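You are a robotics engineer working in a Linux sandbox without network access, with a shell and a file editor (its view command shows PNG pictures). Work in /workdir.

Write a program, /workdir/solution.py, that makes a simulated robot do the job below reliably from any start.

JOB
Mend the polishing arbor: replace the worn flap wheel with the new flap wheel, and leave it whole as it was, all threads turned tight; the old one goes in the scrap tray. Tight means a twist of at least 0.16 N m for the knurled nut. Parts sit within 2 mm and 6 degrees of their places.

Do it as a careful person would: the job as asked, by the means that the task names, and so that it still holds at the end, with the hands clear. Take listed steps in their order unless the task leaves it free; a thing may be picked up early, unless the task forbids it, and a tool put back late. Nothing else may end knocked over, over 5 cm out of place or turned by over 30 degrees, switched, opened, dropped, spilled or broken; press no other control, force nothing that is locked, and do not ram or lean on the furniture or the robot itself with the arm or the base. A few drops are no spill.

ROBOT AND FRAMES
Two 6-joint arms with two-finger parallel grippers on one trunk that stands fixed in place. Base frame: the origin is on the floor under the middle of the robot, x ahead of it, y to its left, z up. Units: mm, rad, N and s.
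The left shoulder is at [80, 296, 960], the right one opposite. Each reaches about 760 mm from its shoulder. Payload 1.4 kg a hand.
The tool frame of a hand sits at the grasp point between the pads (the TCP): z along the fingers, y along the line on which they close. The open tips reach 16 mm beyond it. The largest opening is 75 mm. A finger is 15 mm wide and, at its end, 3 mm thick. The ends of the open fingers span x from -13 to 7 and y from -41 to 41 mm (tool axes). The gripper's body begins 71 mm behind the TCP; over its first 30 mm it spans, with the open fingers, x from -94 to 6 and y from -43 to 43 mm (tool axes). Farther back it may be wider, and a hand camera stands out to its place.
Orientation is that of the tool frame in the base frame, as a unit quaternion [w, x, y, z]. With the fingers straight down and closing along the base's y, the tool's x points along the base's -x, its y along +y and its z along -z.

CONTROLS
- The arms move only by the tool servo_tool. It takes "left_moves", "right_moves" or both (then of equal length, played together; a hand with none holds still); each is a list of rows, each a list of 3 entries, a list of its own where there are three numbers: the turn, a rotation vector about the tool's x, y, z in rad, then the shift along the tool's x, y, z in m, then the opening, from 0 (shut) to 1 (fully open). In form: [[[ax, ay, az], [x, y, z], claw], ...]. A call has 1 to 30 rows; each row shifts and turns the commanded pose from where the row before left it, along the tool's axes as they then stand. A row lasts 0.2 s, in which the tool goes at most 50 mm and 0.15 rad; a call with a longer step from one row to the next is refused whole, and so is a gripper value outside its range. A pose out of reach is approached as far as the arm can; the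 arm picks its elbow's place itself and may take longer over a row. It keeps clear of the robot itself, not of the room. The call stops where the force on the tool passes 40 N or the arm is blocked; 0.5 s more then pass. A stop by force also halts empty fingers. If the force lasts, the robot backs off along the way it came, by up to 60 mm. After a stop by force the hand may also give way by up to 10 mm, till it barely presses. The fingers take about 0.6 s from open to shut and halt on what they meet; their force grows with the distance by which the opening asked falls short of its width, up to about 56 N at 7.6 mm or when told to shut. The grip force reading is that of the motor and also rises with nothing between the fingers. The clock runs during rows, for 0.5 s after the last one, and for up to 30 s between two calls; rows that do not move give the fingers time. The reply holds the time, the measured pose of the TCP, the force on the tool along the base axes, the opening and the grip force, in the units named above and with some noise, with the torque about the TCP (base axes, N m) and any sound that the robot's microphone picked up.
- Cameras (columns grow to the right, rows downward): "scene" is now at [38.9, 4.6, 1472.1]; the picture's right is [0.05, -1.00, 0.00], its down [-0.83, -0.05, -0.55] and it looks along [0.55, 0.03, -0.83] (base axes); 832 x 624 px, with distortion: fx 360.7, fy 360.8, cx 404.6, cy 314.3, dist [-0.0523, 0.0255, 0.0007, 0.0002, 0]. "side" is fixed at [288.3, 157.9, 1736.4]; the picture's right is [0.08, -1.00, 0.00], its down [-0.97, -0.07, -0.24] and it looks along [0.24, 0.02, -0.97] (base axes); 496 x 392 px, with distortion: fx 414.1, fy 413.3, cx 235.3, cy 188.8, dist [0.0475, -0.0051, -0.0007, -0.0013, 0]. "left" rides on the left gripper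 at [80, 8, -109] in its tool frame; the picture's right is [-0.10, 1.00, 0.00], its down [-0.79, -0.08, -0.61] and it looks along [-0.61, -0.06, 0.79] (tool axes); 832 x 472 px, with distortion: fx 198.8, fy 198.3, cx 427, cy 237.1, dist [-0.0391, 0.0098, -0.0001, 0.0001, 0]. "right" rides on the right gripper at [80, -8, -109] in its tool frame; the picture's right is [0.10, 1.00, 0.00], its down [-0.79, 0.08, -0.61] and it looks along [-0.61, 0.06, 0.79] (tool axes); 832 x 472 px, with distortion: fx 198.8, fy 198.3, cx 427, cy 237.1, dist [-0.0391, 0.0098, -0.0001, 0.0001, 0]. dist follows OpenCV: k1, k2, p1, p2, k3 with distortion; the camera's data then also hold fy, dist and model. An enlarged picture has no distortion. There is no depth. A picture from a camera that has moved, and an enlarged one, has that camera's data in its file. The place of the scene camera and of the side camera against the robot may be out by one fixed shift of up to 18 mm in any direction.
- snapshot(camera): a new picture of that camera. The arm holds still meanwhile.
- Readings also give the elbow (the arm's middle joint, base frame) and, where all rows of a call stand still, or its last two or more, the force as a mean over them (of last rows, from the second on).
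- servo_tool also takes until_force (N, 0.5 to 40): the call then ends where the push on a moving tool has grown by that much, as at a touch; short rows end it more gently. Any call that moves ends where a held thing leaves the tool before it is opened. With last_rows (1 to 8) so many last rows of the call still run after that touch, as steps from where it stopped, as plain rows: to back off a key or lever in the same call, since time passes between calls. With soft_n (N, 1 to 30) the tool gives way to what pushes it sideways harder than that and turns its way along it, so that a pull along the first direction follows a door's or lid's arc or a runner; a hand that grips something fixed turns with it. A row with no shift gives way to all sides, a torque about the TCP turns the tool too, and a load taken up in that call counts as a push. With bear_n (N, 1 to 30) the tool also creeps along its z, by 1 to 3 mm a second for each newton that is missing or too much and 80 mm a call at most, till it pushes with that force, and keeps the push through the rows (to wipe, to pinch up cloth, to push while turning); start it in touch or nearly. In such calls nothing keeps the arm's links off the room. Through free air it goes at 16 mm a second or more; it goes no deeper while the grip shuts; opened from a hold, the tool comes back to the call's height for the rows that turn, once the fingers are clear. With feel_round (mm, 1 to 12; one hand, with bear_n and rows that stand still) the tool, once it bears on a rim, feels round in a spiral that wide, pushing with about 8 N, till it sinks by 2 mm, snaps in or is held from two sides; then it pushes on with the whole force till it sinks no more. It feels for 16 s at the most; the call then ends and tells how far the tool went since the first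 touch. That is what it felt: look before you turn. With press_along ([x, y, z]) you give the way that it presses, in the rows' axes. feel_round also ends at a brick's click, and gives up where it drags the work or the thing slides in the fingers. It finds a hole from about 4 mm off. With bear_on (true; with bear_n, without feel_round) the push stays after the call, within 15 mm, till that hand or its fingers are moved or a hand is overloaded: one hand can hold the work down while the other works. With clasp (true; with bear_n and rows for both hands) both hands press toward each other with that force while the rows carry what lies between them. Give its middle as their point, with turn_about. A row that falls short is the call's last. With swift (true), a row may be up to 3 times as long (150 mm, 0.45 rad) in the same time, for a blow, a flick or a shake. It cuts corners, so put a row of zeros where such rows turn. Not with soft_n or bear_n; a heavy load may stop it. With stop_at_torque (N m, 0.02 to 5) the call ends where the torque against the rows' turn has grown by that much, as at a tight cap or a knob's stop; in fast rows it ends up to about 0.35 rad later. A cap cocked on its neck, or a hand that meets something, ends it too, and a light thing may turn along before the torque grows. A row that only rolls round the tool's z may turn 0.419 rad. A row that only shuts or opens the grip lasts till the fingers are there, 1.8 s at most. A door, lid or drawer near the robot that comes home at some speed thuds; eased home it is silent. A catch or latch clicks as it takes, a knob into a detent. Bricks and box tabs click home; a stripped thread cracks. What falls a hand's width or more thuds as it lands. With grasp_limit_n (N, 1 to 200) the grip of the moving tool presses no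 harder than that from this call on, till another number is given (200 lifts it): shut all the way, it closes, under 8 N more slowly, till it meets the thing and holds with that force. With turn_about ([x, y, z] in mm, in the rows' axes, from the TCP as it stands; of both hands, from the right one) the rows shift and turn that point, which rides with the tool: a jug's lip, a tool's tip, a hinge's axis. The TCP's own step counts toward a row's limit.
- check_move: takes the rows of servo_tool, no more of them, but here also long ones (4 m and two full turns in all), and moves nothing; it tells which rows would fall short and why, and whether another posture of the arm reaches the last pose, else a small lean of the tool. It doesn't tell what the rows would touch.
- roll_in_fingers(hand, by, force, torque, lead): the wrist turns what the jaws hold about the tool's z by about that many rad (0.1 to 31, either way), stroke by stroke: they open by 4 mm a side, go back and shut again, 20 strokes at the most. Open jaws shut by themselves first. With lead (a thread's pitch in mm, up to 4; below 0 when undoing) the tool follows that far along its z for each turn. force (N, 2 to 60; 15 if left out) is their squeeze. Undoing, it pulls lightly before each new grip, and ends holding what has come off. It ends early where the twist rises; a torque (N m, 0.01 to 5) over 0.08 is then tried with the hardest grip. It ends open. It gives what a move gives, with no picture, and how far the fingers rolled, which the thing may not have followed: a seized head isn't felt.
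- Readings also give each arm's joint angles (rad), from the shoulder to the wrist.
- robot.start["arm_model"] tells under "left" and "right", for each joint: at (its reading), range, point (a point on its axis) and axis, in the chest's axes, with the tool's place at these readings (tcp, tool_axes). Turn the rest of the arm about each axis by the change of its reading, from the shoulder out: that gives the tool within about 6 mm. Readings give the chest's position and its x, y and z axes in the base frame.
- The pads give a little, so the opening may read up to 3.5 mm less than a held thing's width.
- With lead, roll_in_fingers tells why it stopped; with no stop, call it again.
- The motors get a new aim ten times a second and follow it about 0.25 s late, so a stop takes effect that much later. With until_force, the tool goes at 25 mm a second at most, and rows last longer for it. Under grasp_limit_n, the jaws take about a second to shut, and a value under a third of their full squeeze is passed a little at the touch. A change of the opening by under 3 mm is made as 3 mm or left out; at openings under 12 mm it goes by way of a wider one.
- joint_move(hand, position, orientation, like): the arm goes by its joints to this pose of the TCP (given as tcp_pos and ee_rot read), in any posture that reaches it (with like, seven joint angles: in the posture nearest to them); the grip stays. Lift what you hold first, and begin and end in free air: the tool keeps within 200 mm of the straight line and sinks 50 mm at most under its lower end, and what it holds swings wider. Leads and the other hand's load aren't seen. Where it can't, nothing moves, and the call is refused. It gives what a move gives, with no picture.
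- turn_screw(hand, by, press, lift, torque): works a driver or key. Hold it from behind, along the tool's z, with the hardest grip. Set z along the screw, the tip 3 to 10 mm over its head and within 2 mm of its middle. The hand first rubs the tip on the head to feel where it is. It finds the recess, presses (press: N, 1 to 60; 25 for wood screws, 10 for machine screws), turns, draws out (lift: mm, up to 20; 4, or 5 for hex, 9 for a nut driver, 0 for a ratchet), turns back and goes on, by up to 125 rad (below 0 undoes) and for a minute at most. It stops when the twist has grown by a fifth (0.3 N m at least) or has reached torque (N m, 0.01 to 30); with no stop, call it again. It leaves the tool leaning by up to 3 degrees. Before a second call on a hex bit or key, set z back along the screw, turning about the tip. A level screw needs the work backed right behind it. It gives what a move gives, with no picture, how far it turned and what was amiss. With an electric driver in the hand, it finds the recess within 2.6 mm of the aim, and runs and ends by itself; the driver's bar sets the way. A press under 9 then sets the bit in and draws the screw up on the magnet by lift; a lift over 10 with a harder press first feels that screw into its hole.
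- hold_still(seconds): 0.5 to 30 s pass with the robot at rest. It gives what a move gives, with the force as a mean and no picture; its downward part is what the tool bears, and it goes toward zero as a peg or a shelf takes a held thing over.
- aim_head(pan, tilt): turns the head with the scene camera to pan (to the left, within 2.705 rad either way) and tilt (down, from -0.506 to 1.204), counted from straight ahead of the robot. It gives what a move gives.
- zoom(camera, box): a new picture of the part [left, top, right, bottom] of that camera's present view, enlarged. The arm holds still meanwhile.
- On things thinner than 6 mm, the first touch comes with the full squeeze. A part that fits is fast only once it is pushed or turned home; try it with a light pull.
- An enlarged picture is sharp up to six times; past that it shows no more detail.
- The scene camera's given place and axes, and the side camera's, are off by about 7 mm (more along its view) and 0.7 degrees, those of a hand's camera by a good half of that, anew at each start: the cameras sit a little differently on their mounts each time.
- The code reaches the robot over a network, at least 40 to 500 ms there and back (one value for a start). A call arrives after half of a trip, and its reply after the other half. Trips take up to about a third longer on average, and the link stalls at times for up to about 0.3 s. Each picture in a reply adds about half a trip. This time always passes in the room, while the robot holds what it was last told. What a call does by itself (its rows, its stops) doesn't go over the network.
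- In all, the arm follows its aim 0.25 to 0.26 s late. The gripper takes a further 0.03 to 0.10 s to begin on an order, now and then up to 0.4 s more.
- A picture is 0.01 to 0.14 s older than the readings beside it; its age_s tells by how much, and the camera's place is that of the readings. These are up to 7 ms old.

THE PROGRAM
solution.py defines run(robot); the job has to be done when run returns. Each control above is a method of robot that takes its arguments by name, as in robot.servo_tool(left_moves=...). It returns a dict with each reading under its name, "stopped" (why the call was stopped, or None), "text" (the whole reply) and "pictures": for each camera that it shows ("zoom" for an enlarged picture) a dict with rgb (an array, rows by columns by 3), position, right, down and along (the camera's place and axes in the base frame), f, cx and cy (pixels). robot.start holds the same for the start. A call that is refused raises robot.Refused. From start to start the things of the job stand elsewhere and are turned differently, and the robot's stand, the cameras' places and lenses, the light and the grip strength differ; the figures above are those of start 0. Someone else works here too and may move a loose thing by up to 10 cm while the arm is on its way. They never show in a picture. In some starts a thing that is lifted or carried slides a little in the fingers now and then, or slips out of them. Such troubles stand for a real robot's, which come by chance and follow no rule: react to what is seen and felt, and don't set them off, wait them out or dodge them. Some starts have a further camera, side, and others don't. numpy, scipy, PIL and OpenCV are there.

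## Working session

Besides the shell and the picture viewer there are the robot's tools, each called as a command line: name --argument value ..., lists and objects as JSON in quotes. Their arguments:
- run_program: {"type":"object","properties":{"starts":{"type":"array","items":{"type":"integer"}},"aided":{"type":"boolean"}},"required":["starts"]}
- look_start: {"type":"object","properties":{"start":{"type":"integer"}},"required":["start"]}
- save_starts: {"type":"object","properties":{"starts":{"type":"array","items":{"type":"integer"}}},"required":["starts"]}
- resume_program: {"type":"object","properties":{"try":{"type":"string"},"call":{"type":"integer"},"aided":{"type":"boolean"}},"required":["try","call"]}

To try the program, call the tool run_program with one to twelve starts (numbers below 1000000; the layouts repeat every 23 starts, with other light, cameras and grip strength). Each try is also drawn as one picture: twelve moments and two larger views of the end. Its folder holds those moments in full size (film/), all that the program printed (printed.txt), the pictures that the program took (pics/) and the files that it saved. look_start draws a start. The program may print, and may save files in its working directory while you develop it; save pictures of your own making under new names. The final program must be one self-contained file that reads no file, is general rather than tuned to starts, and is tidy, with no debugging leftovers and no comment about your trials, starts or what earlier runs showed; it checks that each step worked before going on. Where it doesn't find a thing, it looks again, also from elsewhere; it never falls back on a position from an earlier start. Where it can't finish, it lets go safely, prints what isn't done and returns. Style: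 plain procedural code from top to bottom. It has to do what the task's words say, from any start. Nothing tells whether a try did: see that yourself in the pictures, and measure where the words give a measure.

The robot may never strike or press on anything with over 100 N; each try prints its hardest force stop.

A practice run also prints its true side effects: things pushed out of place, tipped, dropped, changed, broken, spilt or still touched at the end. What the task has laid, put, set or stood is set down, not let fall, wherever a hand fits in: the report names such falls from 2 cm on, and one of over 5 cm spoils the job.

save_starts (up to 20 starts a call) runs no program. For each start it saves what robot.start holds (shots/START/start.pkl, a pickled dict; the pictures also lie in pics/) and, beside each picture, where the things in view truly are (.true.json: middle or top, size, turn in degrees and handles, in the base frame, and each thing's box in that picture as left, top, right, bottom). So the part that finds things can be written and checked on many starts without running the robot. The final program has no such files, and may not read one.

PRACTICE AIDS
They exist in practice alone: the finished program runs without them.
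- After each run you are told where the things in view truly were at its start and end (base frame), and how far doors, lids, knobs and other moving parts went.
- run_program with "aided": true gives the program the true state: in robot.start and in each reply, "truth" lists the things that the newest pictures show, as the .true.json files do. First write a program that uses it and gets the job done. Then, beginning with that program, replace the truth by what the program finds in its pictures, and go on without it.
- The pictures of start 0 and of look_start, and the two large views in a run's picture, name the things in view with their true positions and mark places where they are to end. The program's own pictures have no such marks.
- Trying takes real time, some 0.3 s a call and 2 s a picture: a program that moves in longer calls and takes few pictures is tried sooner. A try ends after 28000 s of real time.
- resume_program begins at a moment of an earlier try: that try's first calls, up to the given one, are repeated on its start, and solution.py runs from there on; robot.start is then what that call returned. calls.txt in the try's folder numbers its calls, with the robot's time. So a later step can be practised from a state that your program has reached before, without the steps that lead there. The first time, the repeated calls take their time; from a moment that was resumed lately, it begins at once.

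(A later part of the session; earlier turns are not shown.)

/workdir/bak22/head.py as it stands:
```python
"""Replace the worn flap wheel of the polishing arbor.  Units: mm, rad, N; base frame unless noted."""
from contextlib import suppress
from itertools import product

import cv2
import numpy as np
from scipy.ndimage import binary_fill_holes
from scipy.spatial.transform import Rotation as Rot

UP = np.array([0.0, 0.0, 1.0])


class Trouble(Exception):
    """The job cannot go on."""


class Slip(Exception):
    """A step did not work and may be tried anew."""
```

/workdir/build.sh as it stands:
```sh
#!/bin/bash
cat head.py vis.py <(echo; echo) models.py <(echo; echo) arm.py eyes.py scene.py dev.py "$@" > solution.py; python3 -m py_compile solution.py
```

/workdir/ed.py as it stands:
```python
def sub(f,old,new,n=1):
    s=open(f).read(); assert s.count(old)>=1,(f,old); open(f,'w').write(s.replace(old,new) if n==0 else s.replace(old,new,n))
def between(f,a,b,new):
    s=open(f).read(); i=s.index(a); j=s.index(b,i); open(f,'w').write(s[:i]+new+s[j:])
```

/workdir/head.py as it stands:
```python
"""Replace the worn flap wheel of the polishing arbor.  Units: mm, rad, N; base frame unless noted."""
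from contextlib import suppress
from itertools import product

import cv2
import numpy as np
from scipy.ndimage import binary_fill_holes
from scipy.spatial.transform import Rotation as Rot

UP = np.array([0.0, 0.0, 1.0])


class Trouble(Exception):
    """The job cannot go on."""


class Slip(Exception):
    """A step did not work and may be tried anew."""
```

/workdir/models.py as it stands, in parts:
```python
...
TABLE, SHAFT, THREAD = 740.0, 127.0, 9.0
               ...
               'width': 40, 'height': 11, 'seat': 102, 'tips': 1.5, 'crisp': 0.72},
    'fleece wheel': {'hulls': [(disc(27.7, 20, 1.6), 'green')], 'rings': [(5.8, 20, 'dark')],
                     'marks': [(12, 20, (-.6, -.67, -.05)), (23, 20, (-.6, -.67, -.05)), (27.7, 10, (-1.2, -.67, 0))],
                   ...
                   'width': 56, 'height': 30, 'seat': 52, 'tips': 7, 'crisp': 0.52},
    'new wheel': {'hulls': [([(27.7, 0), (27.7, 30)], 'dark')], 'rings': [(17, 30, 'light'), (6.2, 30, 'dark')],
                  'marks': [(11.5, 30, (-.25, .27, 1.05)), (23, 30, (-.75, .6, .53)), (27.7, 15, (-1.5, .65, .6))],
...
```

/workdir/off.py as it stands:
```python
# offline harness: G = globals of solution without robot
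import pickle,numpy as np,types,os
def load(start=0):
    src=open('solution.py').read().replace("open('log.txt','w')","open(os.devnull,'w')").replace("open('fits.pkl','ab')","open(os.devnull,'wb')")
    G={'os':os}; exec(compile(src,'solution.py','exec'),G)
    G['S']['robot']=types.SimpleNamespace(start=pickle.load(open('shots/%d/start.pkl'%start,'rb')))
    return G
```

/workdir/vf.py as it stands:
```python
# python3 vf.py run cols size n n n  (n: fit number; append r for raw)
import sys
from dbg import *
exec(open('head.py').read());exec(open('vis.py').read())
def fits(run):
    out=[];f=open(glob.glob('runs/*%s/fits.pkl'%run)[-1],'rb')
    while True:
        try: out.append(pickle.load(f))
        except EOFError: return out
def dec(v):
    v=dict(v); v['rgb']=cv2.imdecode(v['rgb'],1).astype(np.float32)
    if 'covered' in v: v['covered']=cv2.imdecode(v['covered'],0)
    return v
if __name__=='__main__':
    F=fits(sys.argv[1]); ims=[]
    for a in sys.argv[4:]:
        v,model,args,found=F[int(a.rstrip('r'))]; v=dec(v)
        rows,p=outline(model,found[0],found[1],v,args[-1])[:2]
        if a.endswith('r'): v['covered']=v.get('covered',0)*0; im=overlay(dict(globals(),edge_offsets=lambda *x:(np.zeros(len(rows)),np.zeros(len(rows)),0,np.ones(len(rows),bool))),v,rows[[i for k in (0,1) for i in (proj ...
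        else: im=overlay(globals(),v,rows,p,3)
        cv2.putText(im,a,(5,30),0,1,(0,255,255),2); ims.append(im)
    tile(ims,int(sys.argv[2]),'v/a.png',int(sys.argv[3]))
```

View /workdir/v/a.png

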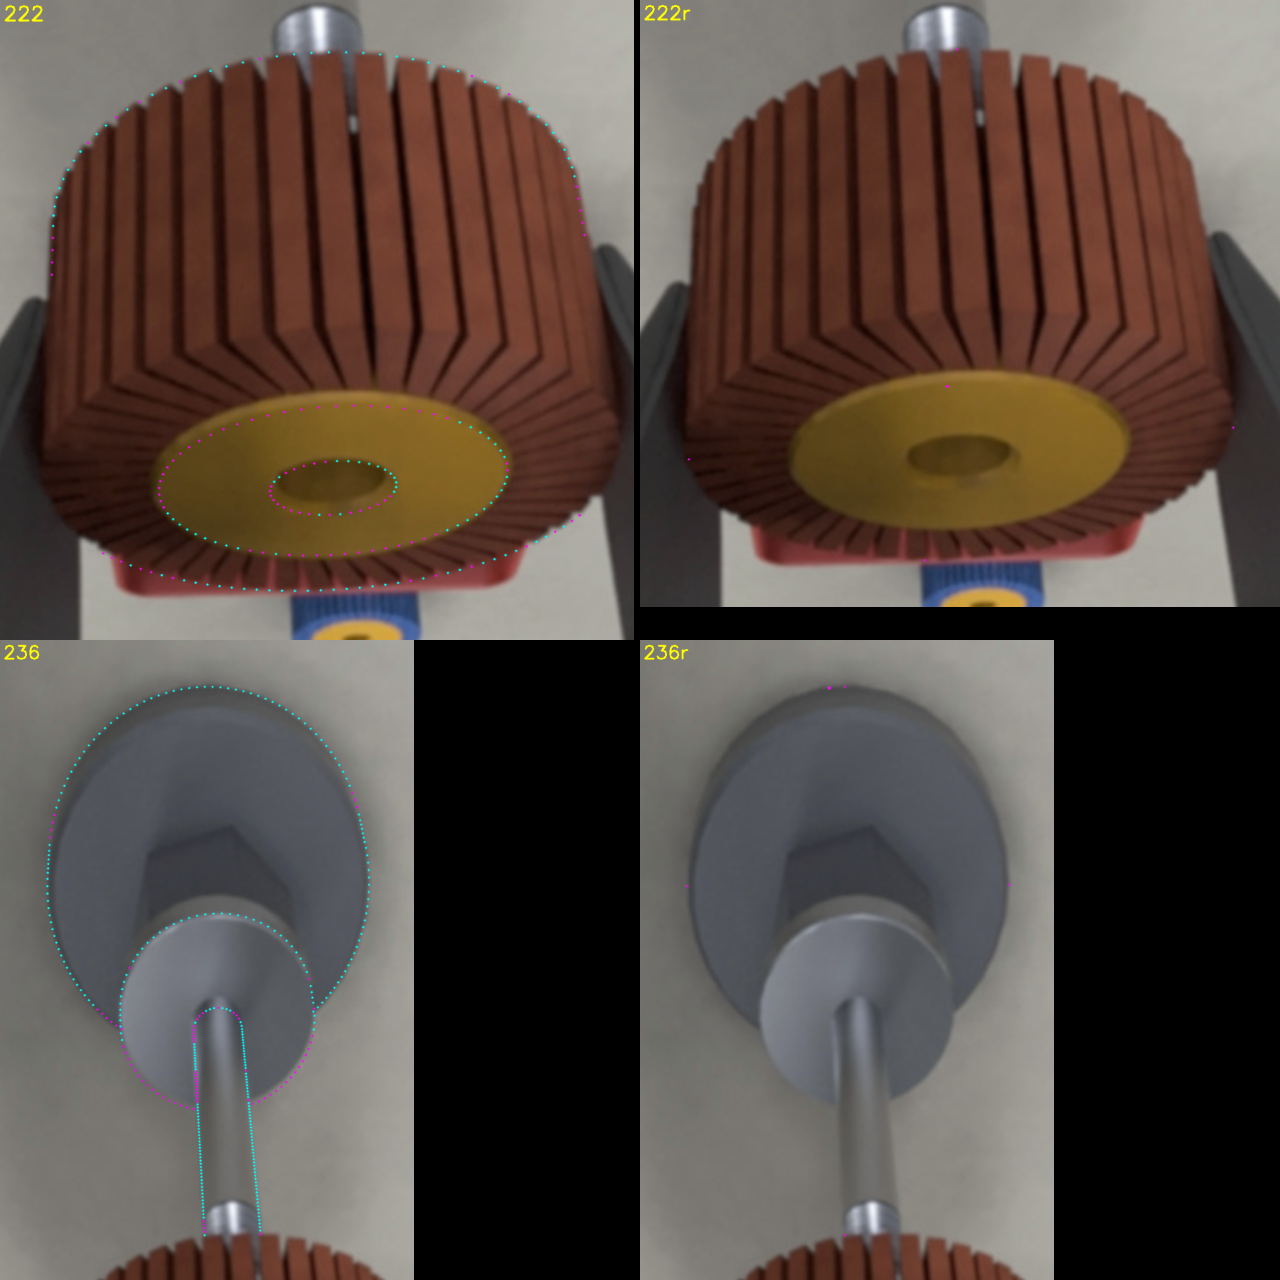

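```bash
cd /workdir && cat > downs.py <<'E'
import sys,re,glob,numpy as np
np.set_printoptions(precision=1,suppress=True)
num=lambda s:np.array(re.findall(r'-?\d+\.?\d*',s),float)
tab={}
for run in sys.argv[1:]:
  for f in sorted(glob.glob('runs/%s_start*/log.txt'%run)):
    name=None; out={}
    for l in open(f):
        if l.startswith('PUT ON'): name=l.split()[2]
        if l.startswith('arbor ['): a=num(l)[:2]
        if l.startswith('down') and name:
            m=num(l)[:3]; o=a-[80,296]; o/=np.linalg.norm(o); v=(m[:2]@o,m[:2]@[-o[1],o[0]])
            if m[2]<124.5: out.setdefault(name,[]).append('%+.1f,%+.1f'%v); tab.setdefault(name,[]).append(v)
            else: out.setdefault(name,[]).append('x')
    print(f[5:-8].replace('_start',' '),' | '.join(''.join(v).replace('x'*8,'X')[:40] for v in out.values()))
for n,v in tab.items(): print(n,np.mean(v,0),np.median(v,0),np.std(v,0))
E
python3 downs.py 019 022 031
```

```text
019 10 +1.7,-0.3 | -0.2,-0.3 | +1.3,-0.0 | -0.9,-0.2
019 11 +0.8,+0.1 | +0.2,-0.3 | -0.0,+0.5 | -0.9,+0.2
019 12 +1.0,+0.4 | +1.0,-0.1 | +0.2,-0.7 | -1.1,-0.2
019 3 +0.9,+0.4 | +1.1,+0.1 | +0.1,-0.2 | -0.3,+0.2
019 4 +3.3,-0.6+3.9,-1.0+2.4,-0.5 | +0.7,+0.2 | +0.4,-0.3 | -0.0,+0.1
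019 6 +0.7,+0.2 | +0.3,-0.3 | +0.3,-0.1 | x-0.6,+0.1
019 7 +0.8,-0.5+1.2,-0.6 | +0.4,+0.5 | +0.4,-0.2 | x-0.7,+0.0
019 8 +1.1,-0.2 | +0.0,-0.3 | -0.0,+0.2 | -0.8,+0.3
022 14 +0.5,-0.4 | +1.5,-0.2 | +0.2,+0.4 | -1.3,-0.0
022 15 +0.8,-0.2 | +0.6,-0.3 | +0.3,-0.1 | -0.8,+0.1
022 16 +0.8,+0.1 | +0.6,+0.5 | +0.2,-0.3 | -0.9,-0.4
022 17 +1.2,-0.5 | +0.1,+0.0 | -0.2,-0.1 | -0.9,+0.1
022 18 +1.2,-0.4 | +1.0,-0.3 | +0.4,+0.5 | -0.1,+0.5
022 19 +1.2,-0.1 | +0.7,-0.1 | +0.0,-0.4 | -1.7,-0.4
022 20 +1.1,+0.4 | -0.0,-0.4 | -0.0,+0.6 | -0.9,+0.1
022 21 +1.4,-0.0 | +1.0,-0.6 | -0.3,+0.1 | -1.0,-0.1
022 22 +0.7,+0.0 | +0.7,-0.3 | -0.5,-0.0 | -1.3,+0.0
022 26 +4.4,+0.2+1.5,+0.6 | +0.7,+0.5 | -0.3,-0.5 | -1.2,-0.2
022 33 +1.1,-0.5 | x-0.0,+0.2 | +0.2,-0.1 | -0.7,-0.4
022 34 +1.1,+0.0 | -0.1,-0.1 | -0.4,+0.0 | -1.2,-0.4
031 200 +0.7,+0.3 | +1.3,+0.1 | +0.4,+0.1 | -0.5,-0.1
031 201 +1.3,-0.3 | -0.1,+0.3 | -0.1,+0.1 | -0.7,-0.1
031 202 +1.0,-0.3 | -0.1,+0.2 | +0.4,-0.8 | -0.7,-0.2
031 203 +2.0,+0.1 | -0.1,+0.4 | -0.4,-0.1 | -1.0,-0.6
031 204 +1.1,-0.3 | +0.2,+0.4 | -0.3,+0.2 | x-0.6,-0.1
031 205 +1.2,+0.2 | +1.3,+0.1 | +0.5,+0.0 | -0.3,-0.4
031 206 +0.7,+0.0 | +1.1,-0.4 | +0.2,+0.5 | x-1.2,+0.1
031 207 +1.1,-0.2 | +0.6,-0.1 | +0.5,+0.2 | -0.3,+0.0
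031 208 XXXXXXXxxxx
031 209 +0.9,-0.1 | +1.1,+0.6 | +0.7,+0.2 | -0.4,+0.1
031 210 +1.0,-0.4 | +0.7,-0.6 | +0.6,+0.0 | -0.7,-0.3
031 211 +3.8,-1.1+3.3,-0.7+3.2,-0.9+3.3,-0.9+4.0 | -0.4,-0.1 | -0.7,+0.2 | -0.6,+0.0
new [ 2.  -0.4] [ 1.2 -0.4] [1.3 0.5]
fleece [ 0.5 -0. ] [ 0.6 -0.1] [0.5 0.3]
flange [ 0.1 -0. ] [0.2 0. ] [0.4 0.3]
nut [-0.8 -0.1] [-0.8 -0. ] [0.4 0.2]
```

```bash
cd /workdir && cat > mkdown.py <<'E'
# collect the arbor and held views at each 'down'
import sys,re,glob,pickle,numpy as np
from vf import fits
num=lambda s:np.array(re.findall(r'-?\d+\.?\d*',s),float)
D=[]
for run in ('019','022','031'):
  for f in sorted(glob.glob('runs/%s_start*/log.txt'%run)):
    tag=f[5:-8]; F=fits(tag); name=None; idx=[]; ia=None; n=0
    for l in open(f):
        if l.startswith('PUT ON'): name=' '.join(l.split()[2:-2]); n=0
        if 'fit#' in l: idx.append(int(l.split()[0][4:]))
        if l.startswith('arbor ['): ia=idx[-1]; idx=[]
        if l.startswith('down') and name:
            m=num(l)[:3]; n+=1
            idx=[i for i in idx if 'seat' in F[i][1]]
            if n<=3: D.append(dict(tag=tag,name=name,on=m[2]<124.5,miss=m,arbor=F[ia],held=F[idx[0]]))
pickle.dump(D,open('down.pkl','wb')); print(len(D))
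E
python3 mkdown.py
cat > t18.py <<'E'
import off,numpy as np,pickle,cv2
from vf import dec
from dbg import tile
D=pickle.load(open('down.pkl','rb'))
ims=[]
for tag in ('031_start211','031_start200','022_start26','031_start205'):
    d=[d for d in D if d['tag']==tag and d['name']=='new wheel'][0]
    v=dec(d['held'][0]); im=np.clip(v['rgb']*1.5,0,255).astype(np.uint8)[::-1,::-1]; ims.append(cv2.resize(im,None,fx=1.5,fy=1.5,interpolation=cv2.INTER_CUBIC))
from PIL import Image
Image.fromarray(np.vstack([np.hstack([i[:,250:-250] for i in ims[:2]]),np.hstack([i[:,250:-250] for i in ims[2:]])])).save('v/a.png')
E
python3 t18.py
```

```text
188
```

View /workdir/v/a.png

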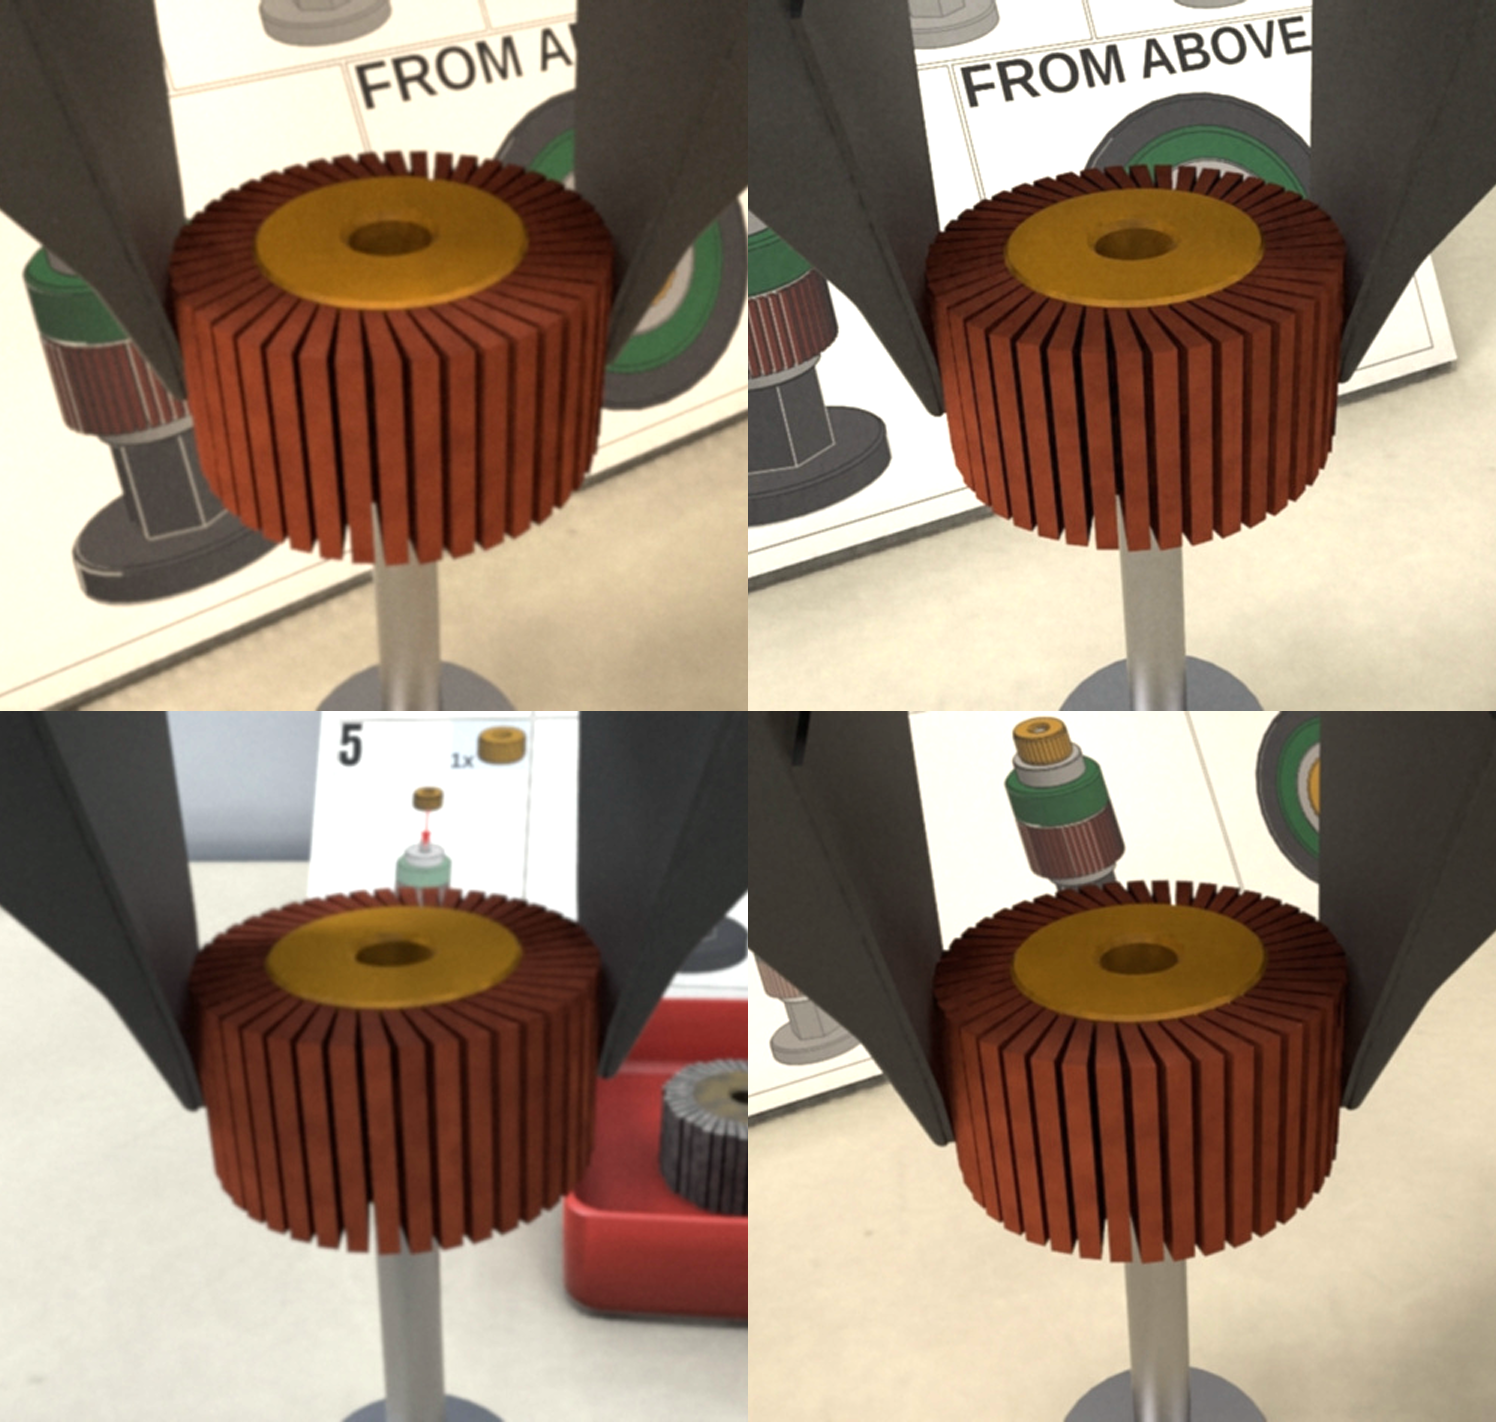

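```bash
cd /workdir && cat > t19.py <<'E'
import off,numpy as np,pickle,sys
from vf import dec
G=off.load(); UP=G['UP']; np.set_printoptions(precision=2,suppress=True,linewidth=200); G['keep']=lambda *a:0
D=pickle.load(open('down.pkl','rb'))
def offs(d,foot,arbor=None):
    a=d['arbor'][3][0] if arbor is None else arbor
    v=d['held'][0]; va=d['arbor'][0]
    # arbor foot in the held view's frame
    R=v['axes'].T@va['axes']; ax=R@d['arbor'][3][1]; a=v['at']+R@(a-va['at'])
    m=foot-a; m=m-(m@ax)*ax; o=G['unit'](np.r_[a[:2]-[80,296],0]); return np.array([m@o,m@np.cross(UP,o)])
def refit(d,model,start=None):
    v=d.setdefault('v',None) or dec(d['held'][0]); d['v']=v
    f=G['fit_model'](v,model,*(start or d['held'][3][:2]),0,4,0.08)
    return G['fit_model'](v,model,*f[:2],0,4,0.08)
def wheel(p): return {'hulls':[([(p[0],p[1]),(p[0],p[2])],'dark')],'rings':[(p[3],p[4],'light'),(p[5],p[6],'dark')]}
if __name__=='__main__':
    W={}
    for d in D:
        if d['name']=='new wheel' and d['on'] and d['miss'][0]<2: W.setdefault(d['tag'],d)
    W=list(W.values())[::2]
    def ev(p):
        r=[refit(d,wheel(p)) for d in W]; o=np.array([offs(d,f[0]) for d,f in zip(W,r)])
        return np.mean([f[2] for f in r]),o.mean(0),o.std(0),np.degrees(np.mean([f[1][:2] for f in r],0))
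    p=np.array([27.7,0,30,17,30,6.2,30]); print(ev(p))
    p=np.array([27.7,0.5,29.5,17.5,29.6,5.5,29.6]); best=ev(p); print(best,flush=True)
    for step in (.4,.2,.2,.1):
        for i in range(1,7):
            for s in (1,-1):
                while True:
                    q=p.copy(); q[i]+=s*step
                    if max(q[4],q[6])>30.3: break
                    e=ev(q)
                    if e[0]>best[0]+.001: p,best=q,e
                    else: break
        print(p,best,flush=True)
E
timeout 560 python3 t19.py
```

```text
(np.float64(0.568829823096724), array([ 1.35, -0.26]), array([0.96, 0.4 ]), array([ 0.21, -0.1 ]))
(np.float64(0.7271495942314234), array([ 0.86, -0.13]), array([0.26, 0.3 ]), array([-0.76,  0.33]))
[27.7  0.9 29.9 17.5 29.6  5.5 29.6] (np.float64(0.865317006522331), array([ 0.39, -0.11]), array([0.31, 0.3 ]), array([-0.19,  0.2 ]))
[27.7  1.3 29.9 17.5 29.6  5.5 29.6] (np.float64(0.8701041888801515), array([ 0.15, -0.09]), array([0.29, 0.3 ]), array([-0.53,  0.35]))
[27.7  1.3 29.9 17.5 29.6  5.5 29.6] (np.float64(0.8701041888801515), array([ 0.15, -0.09]), array([0.29, 0.3 ]), array([-0.53,  0.35]))
[27.7  1.3 29.8 17.5 29.6  5.5 29.6] (np.float64(0.873185790997102), array([ 0.11, -0.09]), array([0.29, 0.3 ]), array([-0.63,  0.4 ]))
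```

```bash
cd /workdir && cat > t20.py <<'E'
from t19 import *
disc=G['disc']
def mk(paint,rp): return lambda p:{'hulls':[(disc(p[0],p[1],p[2]),paint)],'rings':[(p[3],p[1]-p[4],rp)]}
for name,f,p in (('nut',mk('warm','any'),[15,16,1,6.2,0]),('fleece wheel',mk('green','dark'),[27.7,20,1.6,5.8,0]),('flange',mk('any','any'),[20,11,.6,6.2,0])):
    W={}
    for d in D:
        if d['name']==name and d['on']: W.setdefault(d['tag'],d)
    W=list(W.values())[::2]
    def ev(p):
        r=[refit(d,f(p)) for d in W]; o=np.array([offs(d,x[0]) for d,x in zip(W,r)])
        return round(np.mean([x[2] for x in r]),3),o.mean(0),o.std(0),np.degrees(np.mean([x[1][:2] for x in r],0))
    p=np.array(p,float); best=ev(p); print(name,best)
    for step in (.4,.2):
        for i in range(1,5):
            for s in (1,-1):
                while True:
                    q=p.copy(); q[i]+=s*step
                    if q[4]<0 or q[2]<.15: break
                    e=ev(q)
                    if e[0]>best[0]+.002: p,best=q,e
                    else: break
        print(p,best,flush=True)
E
timeout 560 python3 t20.py
```

```text
nut (np.float64(0.929), array([-0.72, -0.04]), array([0.37, 0.2 ]), array([ 0.46, -0.25]))
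[15.  16.4  1.   6.2  0.4] (np.float64(0.951), array([ 0.67, -0.11]), array([0.49, 0.23]), array([ 0.23, -0.19]))
[15.  16.6  1.   6.2  0.4] (np.float64(0.958), array([ 0.97, -0.12]), array([0.52, 0.23]), array([ 0.55, -0.34]))
fleece wheel (np.float64(0.852), array([0.57, 0.03]), array([0.58, 0.33]), array([ 0.05, -0.08]))
[27.7 19.6  1.6  6.2  0.4] (np.float64(0.994), array([0.17, 0.04]), array([0.57, 0.33]), array([-0.19,  0.02]))
[27.7 19.6  1.6  6.2  0.4] (np.float64(0.994), array([0.17, 0.04]), array([0.57, 0.33]), array([-0.19,  0.02]))
flange (np.float64(0.951), array([0.21, 0.02]), array([0.45, 0.39]), array([ 0.74, -0.42]))
[20.  11.   0.6  6.2  0.4] (np.float64(0.985), array([ 0.58, -0.01]), array([0.4 , 0.38]), array([ 0.52, -0.32]))
[20.  11.2  0.6  6.2  0.4] (np.float64(0.989), array([ 0.78, -0.02]), array([0.4 , 0.38]), array([ 0.76, -0.43]))
```

```bash
cd /workdir && cat > t21.py <<'E'
from t19 import *
disc=G['disc']
NEW={'hulls':[([(27.7,.7),(27.7,29.3)],'dark')],'rings':[(17.5,29.1,'light'),(5.5,29.1,'dark')]}
W=[d for d in D if d['name']=='new wheel']
for d in W: d['w']=refit(d,NEW); d['va']=dec(d['arbor'][0])
print('wheel share',np.array([d['w'][2] for d in W]))
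def body(rings,base='dark'): return {'hulls':[(disc(36,12,1),base),([(15,12),(15,46)],None),(disc(20,6,.5,46),'any'),([(5,52),(5,126),(4,127)],'any')],'rings':rings}
for label,m in (('now',body([])),('collar',body([(19.6,52,'any')])),('both',body([(19.6,52,'any'),(35.3,12,'any')]))):
    o=[];sh=[]
    for d in W:
        a=d['arbor']; f=G['fit_model'](d['va'],m,*a[2][:2],6,6,.08,a[2][-1]); f=G['fit_model'](d['va'],m,*f[:2],0,4,.08,a[2][-1])
        e=dict(d,arbor=(a[0],a[1],a[2],f)); o.append(offs(e,d['w'][0])); sh.append(f[2])
    o=np.array(o); on=np.array([d['on'] for d in W])
    print(label,np.mean(sh),np.min(sh),o[on].mean(0),o[on].std(0),abs(o[on]).max(0),'fail',o[~on].ravel())
E
timeout 560 python3 t21.py
```

```text
wheel share [0.89 0.88 0.88 0.9  0.83 0.81 0.83 0.9  0.88 0.88 0.92 0.9  0.87 0.91 0.79 0.85 0.86 0.84 0.88 0.9  0.87 0.91 0.87 0.84 0.92 0.84 0.84 0.88 0.89 0.9  0.88 0.91 0.84 0.88 0.83 0.86 0.81 0.84 0.84
 0.83 0.86 0.8  0.89 0.88 0.85 0.86 0.84 0.85 0.86 0.87 0.88 0.91 0.89 0.87 0.84 0.83 0.86 0.88 0.87 0.87 0.88 0.89 0.85 0.86 0.85 0.86 0.87 0.85 0.87 0.91 0.89 0.89 0.9  0.85 0.88 0.85 0.86 0.85
 0.9  0.82 0.83 0.83 0.78 0.83 0.81 0.84 0.87 0.84 0.82 0.82]
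now 0.81454605757235 0.7379518072289156 [ 0.32 -0.09] [0.35 0.29] [1.14 0.63] fail [ 3.22  0.87  1.03 -0.27  2.73  0.44  3.08  0.65  3.72  0.32  1.83 -0.12  3.05 -0.23  2.35  0.33  3.15 -0.38  2.    0.94  4.66 -0.12  2.96  0.29  3.24 -0.95  1.24 -0.11  3.7  -0.19  2.71  0.73  4.26
  0.64  4.1   0.88  2.07  0.45  1.9  -0.04  2.16 -0.28  3.08  1.69  2.97 -0.15  2.13  0.03  5.16 -0.34  1.64  0.4   3.92  0.15  2.3  -0.14  3.16  0.29  3.81  0.49  3.31  0.69  2.53 -0.03  3.66  0.39
  2.09  0.19  2.43  0.32  2.77  0.59  1.77  0.18  3.88  1.01  2.    1.11  2.41  0.15  3.06 -0.14  3.43  0.01  2.63  0.02  0.87 -0.12  3.66 -0.1 ]
collar 0.8471134923480647 0.7611940298507462 [ 1.32 -0.2 ] [0.36 0.28] [2.15 0.73] fail [11.01  0.62  9.08 -0.52 10.68  0.27 10.86  0.47 11.61  0.21  9.9  -0.33 10.88 -0.34 10.28  0.22 10.91 -0.53 10.01  0.74 12.35 -0.22 10.92  0.12 11.33 -1.04  9.11 -0.29 11.52 -0.29 10.56  0.53 11.93
  0.51 11.78  0.72  9.98  0.29  9.9  -0.13 10.14 -0.39 10.97  1.38 10.84 -0.2  10.09 -0.09 12.93 -0.44  9.64  0.28 11.63  0.06 10.27 -0.24 10.96  0.15 11.64  0.39 11.11  0.59 10.46 -0.16 11.48  0.28
 10.01  0.08 10.34  0.23 10.67  0.46  9.78 -0.05 11.67  0.82 10.05  0.88 10.34  0.02 10.97 -0.3  11.22 -0.09 10.51 -0.13  8.77 -0.34 11.55 -0.24]
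both 0.7742691724590414 0.697265625 [ 1.   -0.17] [0.4  0.29] [1.91 0.71] fail [11.35  0.6   9.4  -0.55 10.98  0.24 11.19  0.43 11.95  0.19 10.22 -0.36 11.21 -0.35 10.62  0.19 11.23 -0.56 10.34  0.72 12.69 -0.24 11.26  0.1  11.66 -1.06  9.42 -0.32 11.86 -0.32 10.9   0.51 12.28
  0.47 12.1   0.7  10.34  0.27 10.24 -0.15 10.48 -0.4  11.29  1.34 11.2  -0.22 10.37 -0.1  13.26 -0.46  9.95  0.27 11.97  0.04 10.59 -0.27 11.3   0.14 11.98  0.37 11.43  0.56 10.77 -0.18 11.8   0.26
 10.34  0.06 10.66  0.21 11.    0.44 10.13 -0.08 12.    0.79 10.36  0.84 10.67  0.   11.3  -0.32 11.54 -0.11 10.82 -0.15  9.1  -0.36 11.88 -0.27]
```

```bash
cd /workdir && cat > t22.py <<'E'
from t19 import *
disc=G['disc']
NEW={'hulls':[([(27.7,.7),(27.7,29.3)],'dark')],'rings':[(17.5,29.1,'light'),(5.5,29.1,'dark')]}
W={}
for d in D:
    if d['name']=='new wheel': W.setdefault(d['tag'],d)
W=list(W.values())[::2]
for d in W: d['w']=refit(d,NEW); d['va']=dec(d['arbor'][0])
def body(p): return {'hulls':[(disc(p[0],p[1],p[2]),'dark'),([(15,12),(15,46)],None),(disc(p[3],52-p[4],p[5],p[4]),'any'),([(p[6],52),(p[6],126),(4,127)],'any')],'rings':[(p[7],p[8],'any')]}
def ev(p):
    o=[];sh=[]; m=body(p)
    for d in W:
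        a=d['arbor']; f=G['fit_model'](d['va'],m,*d.get('f',a[2])[:2],0 if 'f' in d else 6,6,.08,a[2][-1])
        if 'f' not in d: f=G['fit_model'](d['va'],m,*f[:2],0,4,.08,a[2][-1]); d['f']=f
        o.append(offs(dict(d,arbor=(a[0],a[1],a[2],f)),d['w'][0])); sh.append(f[2])
    o=np.array(o); on=np.array([d['on'] for d in W])
    return round(np.mean(sh),3),round(np.min(sh),2),o[on].mean(0),o[on].std(0),o[~on].ravel()
p=np.array([36,12,1,20,46,.5,5,19.6,52.]); best=ev(p); print(best)
for step in (.4,.2):
    for i in (1,2,3,4,5,6,7,8):
        for s in (1,-1):
            while True:
                q=p.copy(); q[i]+=s*step*(.4 if i==6 else 1)
                if min(q[2],q[5])<.05: break
                e=ev(q)
                if e[0]>best[0]+.002: p,best=q,e
                else: break
    print(p,best,flush=True)
E
timeout 570 python3 t22.py
```

```text
(np.float64(0.876), np.float64(0.83), array([ 1.1 , -0.18]), array([0.27, 0.28]), array([11.01,  0.62]))
[36.  11.2  1.  20.  45.2  0.5  5.  19.6 52. ] (np.float64(0.922), np.float64(0.86), array([ 0.44, -0.12]), array([0.29, 0.29]), array([10.96,  0.68]))
[36.  11.2  1.  20.  45.2  0.5  5.  19.6 52. ] (np.float64(0.922), np.float64(0.86), array([ 0.44, -0.12]), array([0.29, 0.29]), array([10.96,  0.68]))
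```

```bash
cd /workdir && cat > t23.py <<'E'
from t19 import *
from vf import fits
import glob
W=[]
for f in sorted(glob.glob('runs/031_start*'))+sorted(glob.glob('runs/022_start*'))[:6]:
    F=[x for x in fits(f[5:]) if x[1].get('crisp')==.52 and 'covered' in x[0] and x[2][2]==0]
    if F: W.append(dict(held=max(F[:7],key=lambda x:x[3][2])))
def worn(p): return {'hulls':[([(p[0],p[1]),(p[0],p[2])],'dark')],'rings':[(p[3],p[4],'any')]+[(p[5],p[6],'dark')]*(p[5]>0)}
def ev(p):
    r=[refit(d,worn(p)) for d in W]; return round(np.mean([f[2] for f in r]),3),round(np.min([f[2] for f in r]),2),np.mean([f[0]-d['held'][3][0] for d,f in zip(W,r)],0)
print(len(W),ev([27.2,0,30,17.4,30,0,0]))
p=np.array([27.2,.7,29.3,17.5,29.1,5.5,29.1]); best=ev(p); print(best)
for step in (.4,.2):
    for i in (0,1,2):
        for s in (1,-1):
            while True:
                q=p.copy(); q[i]+=s*step
                e=ev(q)
                if e[0]>best[0]+.002: p,best=q,e
                else: break
    print(p,best,flush=True)
E
timeout 500 python3 t23.py; cat models.py | sed -n 12,16p
```

```text
18 (np.float64(0.555), np.float64(0.49), array([ 0.01, -0.01, -0.  ]))
BODY = {'hulls': [(disc(36, 12, 1), 'dark'), ([(15, 12), (15, 46)], None), (disc(20, 6, 0.5, 46), 'any'),
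                  ([(5, 52), (5, SHAFT - 1), (4, SHAFT)], 'any')], 'rings': [],
        'marks': [(46, 0, (0, 0, 0)), (29, 12, (-.7, -.04, -.16)), (14, 52, (-.2, -.05, -.17))]}
PARTS = {
    'nut': {'hulls': [(disc(15, 16, 1), 'warm')], 'rings': [(6.2, 16, 'any')],Traceback (most recent call last):
  File "/workdir/t23.py", line 12, in <module>
    p=np.array([27.2,.7,29.3,17.5,29.1,5.5,29.1]); best=ev(p); print(best)
                                                        ~~^^^
  File "/workdir/t23.py", line 10, in ev
    r=[refit(d,worn(p)) for d in W]; return round(np.mean([f[2] for f in r]),3),round(np.min([f[2] for f in r]),2),np.mean([f[0]-d['held'][3][0] for d,f in zip(W,r)],0)
               ~~~~^^^
  File "/workdir/t23.py", line 8, in worn
    def worn(p): return {'hulls':[([(p[0],p[1]),(p[0],p[2])],'dark')],'rings':[(p[3],p[4],'any')]+[(p[5],p[6],'dark')]*(p[5]>0)}
                                                                                                  ~~~~~~~~~~~~~~~~~~~~^^~~~~~~~
TypeError: can't multiply sequence by non-int of type 'numpy.bool'
```

```bash
cd /workdir && sed -i 's/\*(p\[5\]>0)/*bool(p[5]>0)/' t23.py && timeout 500 python3 t23.py
```

```text
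18 (np.float64(0.555), np.float64(0.49), array([ 0.01, -0.01, -0.  ]))
(np.float64(0.529), np.float64(0.42), array([-0.29,  0.23,  0.44]))
[27.6  0.7 29.7 17.5 29.1  5.5 29.1] (np.float64(0.541), np.float64(0.45), array([ 1.03, -0.07, -0.73]))
[27.6  0.7 29.7 17.5 29.1  5.5 29.1] (np.float64(0.541), np.float64(0.45), array([ 1.03, -0.07, -0.73]))
```

```bash
cd /workdir && python3 - <<'E'
from ed import *
sub('models.py',"""[(disc(36, 12, 1), 'dark'), ([(15, 12), (15, 46)], None), (disc(20, 6, 0.5, 46), 'any'),
                  ([(5, 52), (5, SHAFT - 1), (4, SHAFT)], 'any')], 'rings': [],""","""[(disc(36, 11.2, 1), 'dark'), ([(15, 12), (15, 45)], None), (disc(20, 6.8, 0.5, 45.2), 'any'),
                  ([(5, 52), (5, SHAFT - 1), (4, SHAFT)], 'any')], 'rings': [(19.6, 52, 'any')],""")
sub('models.py',"""[([(27.7, 0), (27.7, 30)], 'dark')], 'rings': [(17, 30, 'light'), (6.2, 30, 'dark')],""","""[([(27.7, 0.7), (27.7, 29.3)], 'dark')], 'rings': [(17.5, 29.3, 'light'), (5.5, 29.3, 'dark')],""")
sub('models.py',"[(disc(27.7, 20, 1.6), 'green')], 'rings': [(5.8, 20, 'dark')]","[(disc(27.7, 19.6, 1.6, 0.2), 'green')], 'rings': [(6.2, 19.8, 'dark')]")
sub('models.py',"[(disc(15, 16, 1), 'warm')], 'rings': [(6.2, 16, 'any')]","[(disc(15, 16.2, 1), 'warm')], 'rings': [(6.2, 16.2, 'any')]")
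E
./build.sh job.py; cat > t24.py <<'E'
from t19 import *
import copy
ON={'new wheel':[],'fleece wheel':['new wheel'],'flange':['new wheel','fleece wheel'],'nut':['new wheel','fleece wheel','flange']}
G['S']['rise']=0
def variants(name):
    m=G['PARTS'][name]; yield 'as is',m
    for dz in (.2,.4):
        m2=copy.deepcopy(m); m2['rings']=[(r,z-dz,p) for r,z,p in m['rings']]; yield 'ring-%.1f'%dz,m2
for name in ON:
    W={}
    for d in D:
        if d['name']==name and d['on']: W.setdefault(d['tag'],d)
    W=list(W.values()); m=G['arbor_model'](ON[name]); sh=[]
    for d in W:
        a=d['arbor']; va=dec(a[0]); f=G['fit_model'](va,m,*a[3][:2],0,6,.08,a[2][-1]); f=G['fit_model'](va,m,*f[:2],0,4,.08,a[2][-1]); d['e']=dict(d,arbor=(a[0],a[1],a[2],f)); sh.append((a[3][2],f[2]))
    print(name,len(W),'arbor share old/new',np.mean(sh,0),np.min(sh,0))
    for label,pm in variants(name):
        r=[refit(d,pm) for d in W]; o=np.array([offs(d['e'],x[0]) for d,x in zip(W,r)]); s=[x[2] for x in r]
        print('   ',label,'share %.2f min %.2f'%(np.mean(s),min(s)),o.mean(0),o.std(0),o[:,0].min().round(1),o[:,0].max().round(1))
E
timeout 560 python3 t24.py
```

```text
new wheel 31 arbor share old/new [0.84 0.92] [0.76 0.83]
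    as is share 0.71 min 0.64 [ 0.37 -0.08] [0.27 0.28] 0.1 1.3
    ring-0.2 share 0.87 min 0.79 [ 0.53 -0.09] [0.31 0.28] 0.0 1.4
    ring-0.4 share 0.87 min 0.79 [ 0.53 -0.09] [0.31 0.28] 0.0 1.4
fleece wheel 31 arbor share old/new [0.75 0.87] [0.72 0.84]
    as is share 0.92 min 0.79 [-1.03  0.02] [0.6  0.33] -2.5 0.1
    ring-0.2 share 1.00 min 0.95 [-0.6 -0. ] [0.54 0.33] -1.5 0.4
    ring-0.4 share 1.00 min 0.95 [-0.6 -0. ] [0.54 0.33] -1.5 0.4
flange 31 arbor share old/new [0.85 0.86] [0.82 0.8 ]
    as is share 0.95 min 0.91 [ 0.49 -0.01] [0.42 0.3 ] -0.4 1.7
    ring-0.2 share 0.99 min 0.92 [ 0.83 -0.03] [0.43 0.3 ] -0.3 1.9
    ring-0.4 share 0.99 min 0.92 [ 0.83 -0.03] [0.43 0.3 ] -0.3 1.9
nut 31 arbor share old/new [0.81 0.82] [0.78 0.78]
    as is share 0.94 min 0.88 [ 0.3  -0.11] [0.37 0.22] -0.6 1.1
    ring-0.2 share 0.96 min 0.88 [ 0.58 -0.11] [0.47 0.26] -0.6 1.4
    ring-0.4 share 0.96 min 0.88 [ 0.58 -0.11] [0.47 0.26] -0.6 1.4
```

```bash
cd /workdir && cat > t25.py <<'E'
from t19 import *
disc=G['disc']
ON={'new wheel':[],'fleece wheel':['new wheel'],'flange':['new wheel','fleece wheel'],'nut':['new wheel','fleece wheel','flange']}
G['S']['rise']=0
MK={'new wheel':(lambda p:{'hulls':[([(27.7,p[0]),(27.7,30-p[0])],'dark')],'rings':[(p[1],30-p[0]+p[2],'light'),(p[3],30-p[0]+p[4],'dark')]},[.7,17.5,0,5.5,0],(2,4)),
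 'fleece wheel':(lambda p:{'hulls':[(disc(27.7,p[0],p[1]),'green')],'rings':[(p[2],p[0],'dark')]},[20,1.6,5.8],()),
 'nut':(lambda p:{'hulls':[(disc(15,p[0],p[1]),'warm')],'rings':[(p[2],p[0],'any')]},[16.2,1,6.2],()),}
for name in sys.argv[1:]:
    mk,p,pos=MK[name]
    W={}
    for d in D:
        if d['name']==name and d['on']: W.setdefault(d['tag'],d)
    W=list(W.values())[::2]; m=G['arbor_model'](ON[name])
    for d in W:
        a=d['arbor']; va=dec(a[0]); f=G['fit_model'](va,m,*a[3][:2],0,6,.08,a[2][-1]); f=G['fit_model'](va,m,*f[:2],0,4,.08,a[2][-1]); d['e']=dict(d,arbor=(a[0],a[1],a[2],f))
    def ev(p):
        r=[refit(d,mk(p)) for d in W]; o=np.array([offs(d['e'],x[0]) for d,x in zip(W,r)]); s=np.mean([x[2] for x in r])
        return round(s-.1*abs(o[:,0].mean()-.2)-.1*o[:,0].std(),3),round(s,2),o.mean(0),o.std(0)
    p=np.array(p,float); best=ev(p); print(name,best)
    for step in (.4,.2):
        for i in range(len(p)):
            for s in (1,-1):
                while True:
                    q=p.copy(); q[i]+=s*step
                    if q[i]<-1e-9: break
                    e=ev(q)
                    if e[0]>best[0]+.002: p,best=q,e
                    else: break
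        print(p,best,flush=True)
E
(timeout 560 python3 t25.py 'new wheel' > o1.txt &  timeout 560 python3 t25.py 'fleece wheel' nut > o2.txt; wait); cat o1.txt o2.txt
```

```text
new wheel (np.float64(0.671), np.float64(0.71), array([ 0.33, -0.1 ]), array([0.25, 0.29]))
[ 0.7 17.5  0.4  5.1  0. ] (np.float64(0.781), np.float64(0.88), array([ 0.91, -0.13]), array([0.28, 0.3 ]))
[ 0.9 17.5  0.4  5.1  0.2] (np.float64(0.858), np.float64(0.89), array([ 0.25, -0.09]), array([0.24, 0.29]))
fleece wheel (np.float64(0.759), np.float64(0.85), array([-0.17,  0.04]), array([0.55, 0.33]))
[20.   1.6  6.2] (np.float64(0.804), np.float64(0.94), array([-0.55,  0.05]), array([0.59, 0.33]))
[20.4  1.6  6.2] (np.float64(0.869), np.float64(0.94), array([0.07, 0.02]), array([0.55, 0.32]))
nut (np.float64(0.888), np.float64(0.94), array([ 0.32, -0.07]), array([0.37, 0.2 ]))
[16.2  1.   6.2] (np.float64(0.888), np.float64(0.94), array([ 0.32, -0.07]), array([0.37, 0.2 ]))
[16.2  1.   6.2] (np.float64(0.888), np.float64(0.94), array([ 0.32, -0.07]), array([0.37, 0.2 ]))
```

```bash
cd /workdir && python3 - <<'E'
from ed import *
sub('models.py',"[([(27.7, 0.7), (27.7, 29.3)], 'dark')], 'rings': [(17.5, 29.3, 'light'), (5.5, 29.3, 'dark')],","[([(27.7, 0.9), (27.7, 29.1)], 'dark')], 'rings': [(17.5, 29.5, 'light'), (5.1, 29.3, 'dark')],")
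sub('models.py',"[(disc(27.7, 19.6, 1.6, 0.2), 'green')], 'rings': [(6.2, 19.8, 'dark')]","[(disc(27.7, 20.4, 1.6), 'green')], 'rings': [(6.2, 20.4, 'dark')]")
E
./build.sh job.py; cat > t26.py <<'E'
from t19 import *
ON={'new wheel':[],'fleece wheel':['new wheel'],'flange':['new wheel','fleece wheel'],'nut':['new wheel','fleece wheel','flange']}
G['S']['rise']=0; rng=np.random.default_rng(0)
for name in sys.argv[1:]:
    W={}
    for d in D:
        if d['name']==name: W.setdefault(d['tag'],d)
    W=list(W.values()); m=G['arbor_model'](ON[name]); res={'arbor':[],'held':[]}
    for d in W:
      for kind,mod,(ac,de),ang in (('arbor',m,(6,6),.04),('held',G['PARTS'][name],(9,7),.1)):
        a=d[kind]; v=dec(a[0]); oth=a[2][-1]; fs=[]
        for k in range(5):
            ax=G['turn'](rng.uniform(-1,1,3)*ang)@a[3][1]; half=63 if kind=='arbor' else 10
            f=G['fit_model'](v,mod,a[3][0]+half*(a[3][1]-ax)+rng.uniform(-4,4,3),ax,ac,de,.08,oth); fs.append(G['fit_model'](v,mod,*f[:2],0,4,.08,oth))
        b=max(fs,key=lambda f:f[2]); h=127 if kind=='arbor' else 0
        res[kind]+=[(np.linalg.norm((f[0]+h*f[1]-b[0]-h*b[1])[:2]),f[2],b[2]) for f in fs]
    for kind,r in res.items():
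        r=np.array(r); bad=r[:,0]>1
        print(name,kind,'best share min %.2f mean %.2f'%(r[:,2].min(),r[:,2].mean()),'good min %.2f'%r[~bad,1].min(),'bad %d/%d'%(bad.sum(),len(r)),[tuple(x) for x in r[bad][np.argsort(-r[bad,1])][:6].round(2).tolist()],flush=True)
E
(timeout 570 python3 t26.py 'new wheel' flange > o1.txt &  timeout 570 python3 t26.py 'fleece wheel' nut > o2.txt; wait); cat o1.txt o2.txt
```

```text
new wheel arbor best share min 0.83 mean 0.92 good min 0.83 bad 17/160 [(1.2, 0.95, 0.95), (1.03, 0.94, 0.94), (1.03, 0.94, 0.94), (1.03, 0.94, 0.94), (1.19, 0.93, 0.93), (1.19, 0.92, 0.93)]
new wheel held best share min 0.81 mean 0.89 good min 0.81 bad 2/160 [(6.83, 0.35, 0.92), (9.63, 0.33, 0.91)]
flange arbor best share min 0.86 mean 0.89 good min 0.86 bad 0/155 []
flange held best share min 0.91 mean 0.95 good min 0.90 bad 6/155 [(9.06, 0.5, 0.98), (4.78, 0.48, 0.98), (5.42, 0.46, 0.94), (6.88, 0.46, 0.94), (7.94, 0.46, 0.95), (5.84, 0.38, 0.92)]
fleece wheel arbor best share min 0.83 mean 0.86 good min 0.83 bad 0/155 []
fleece wheel held best share min 0.84 mean 0.94 good min 0.84 bad 0/155 []
nut arbor best share min 0.80 mean 0.84 good min 0.80 bad 0/155 []
nut held best share min 0.88 mean 0.94 good min 0.87 bad 1/155 [(1.95, 0.52, 0.96)]
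```

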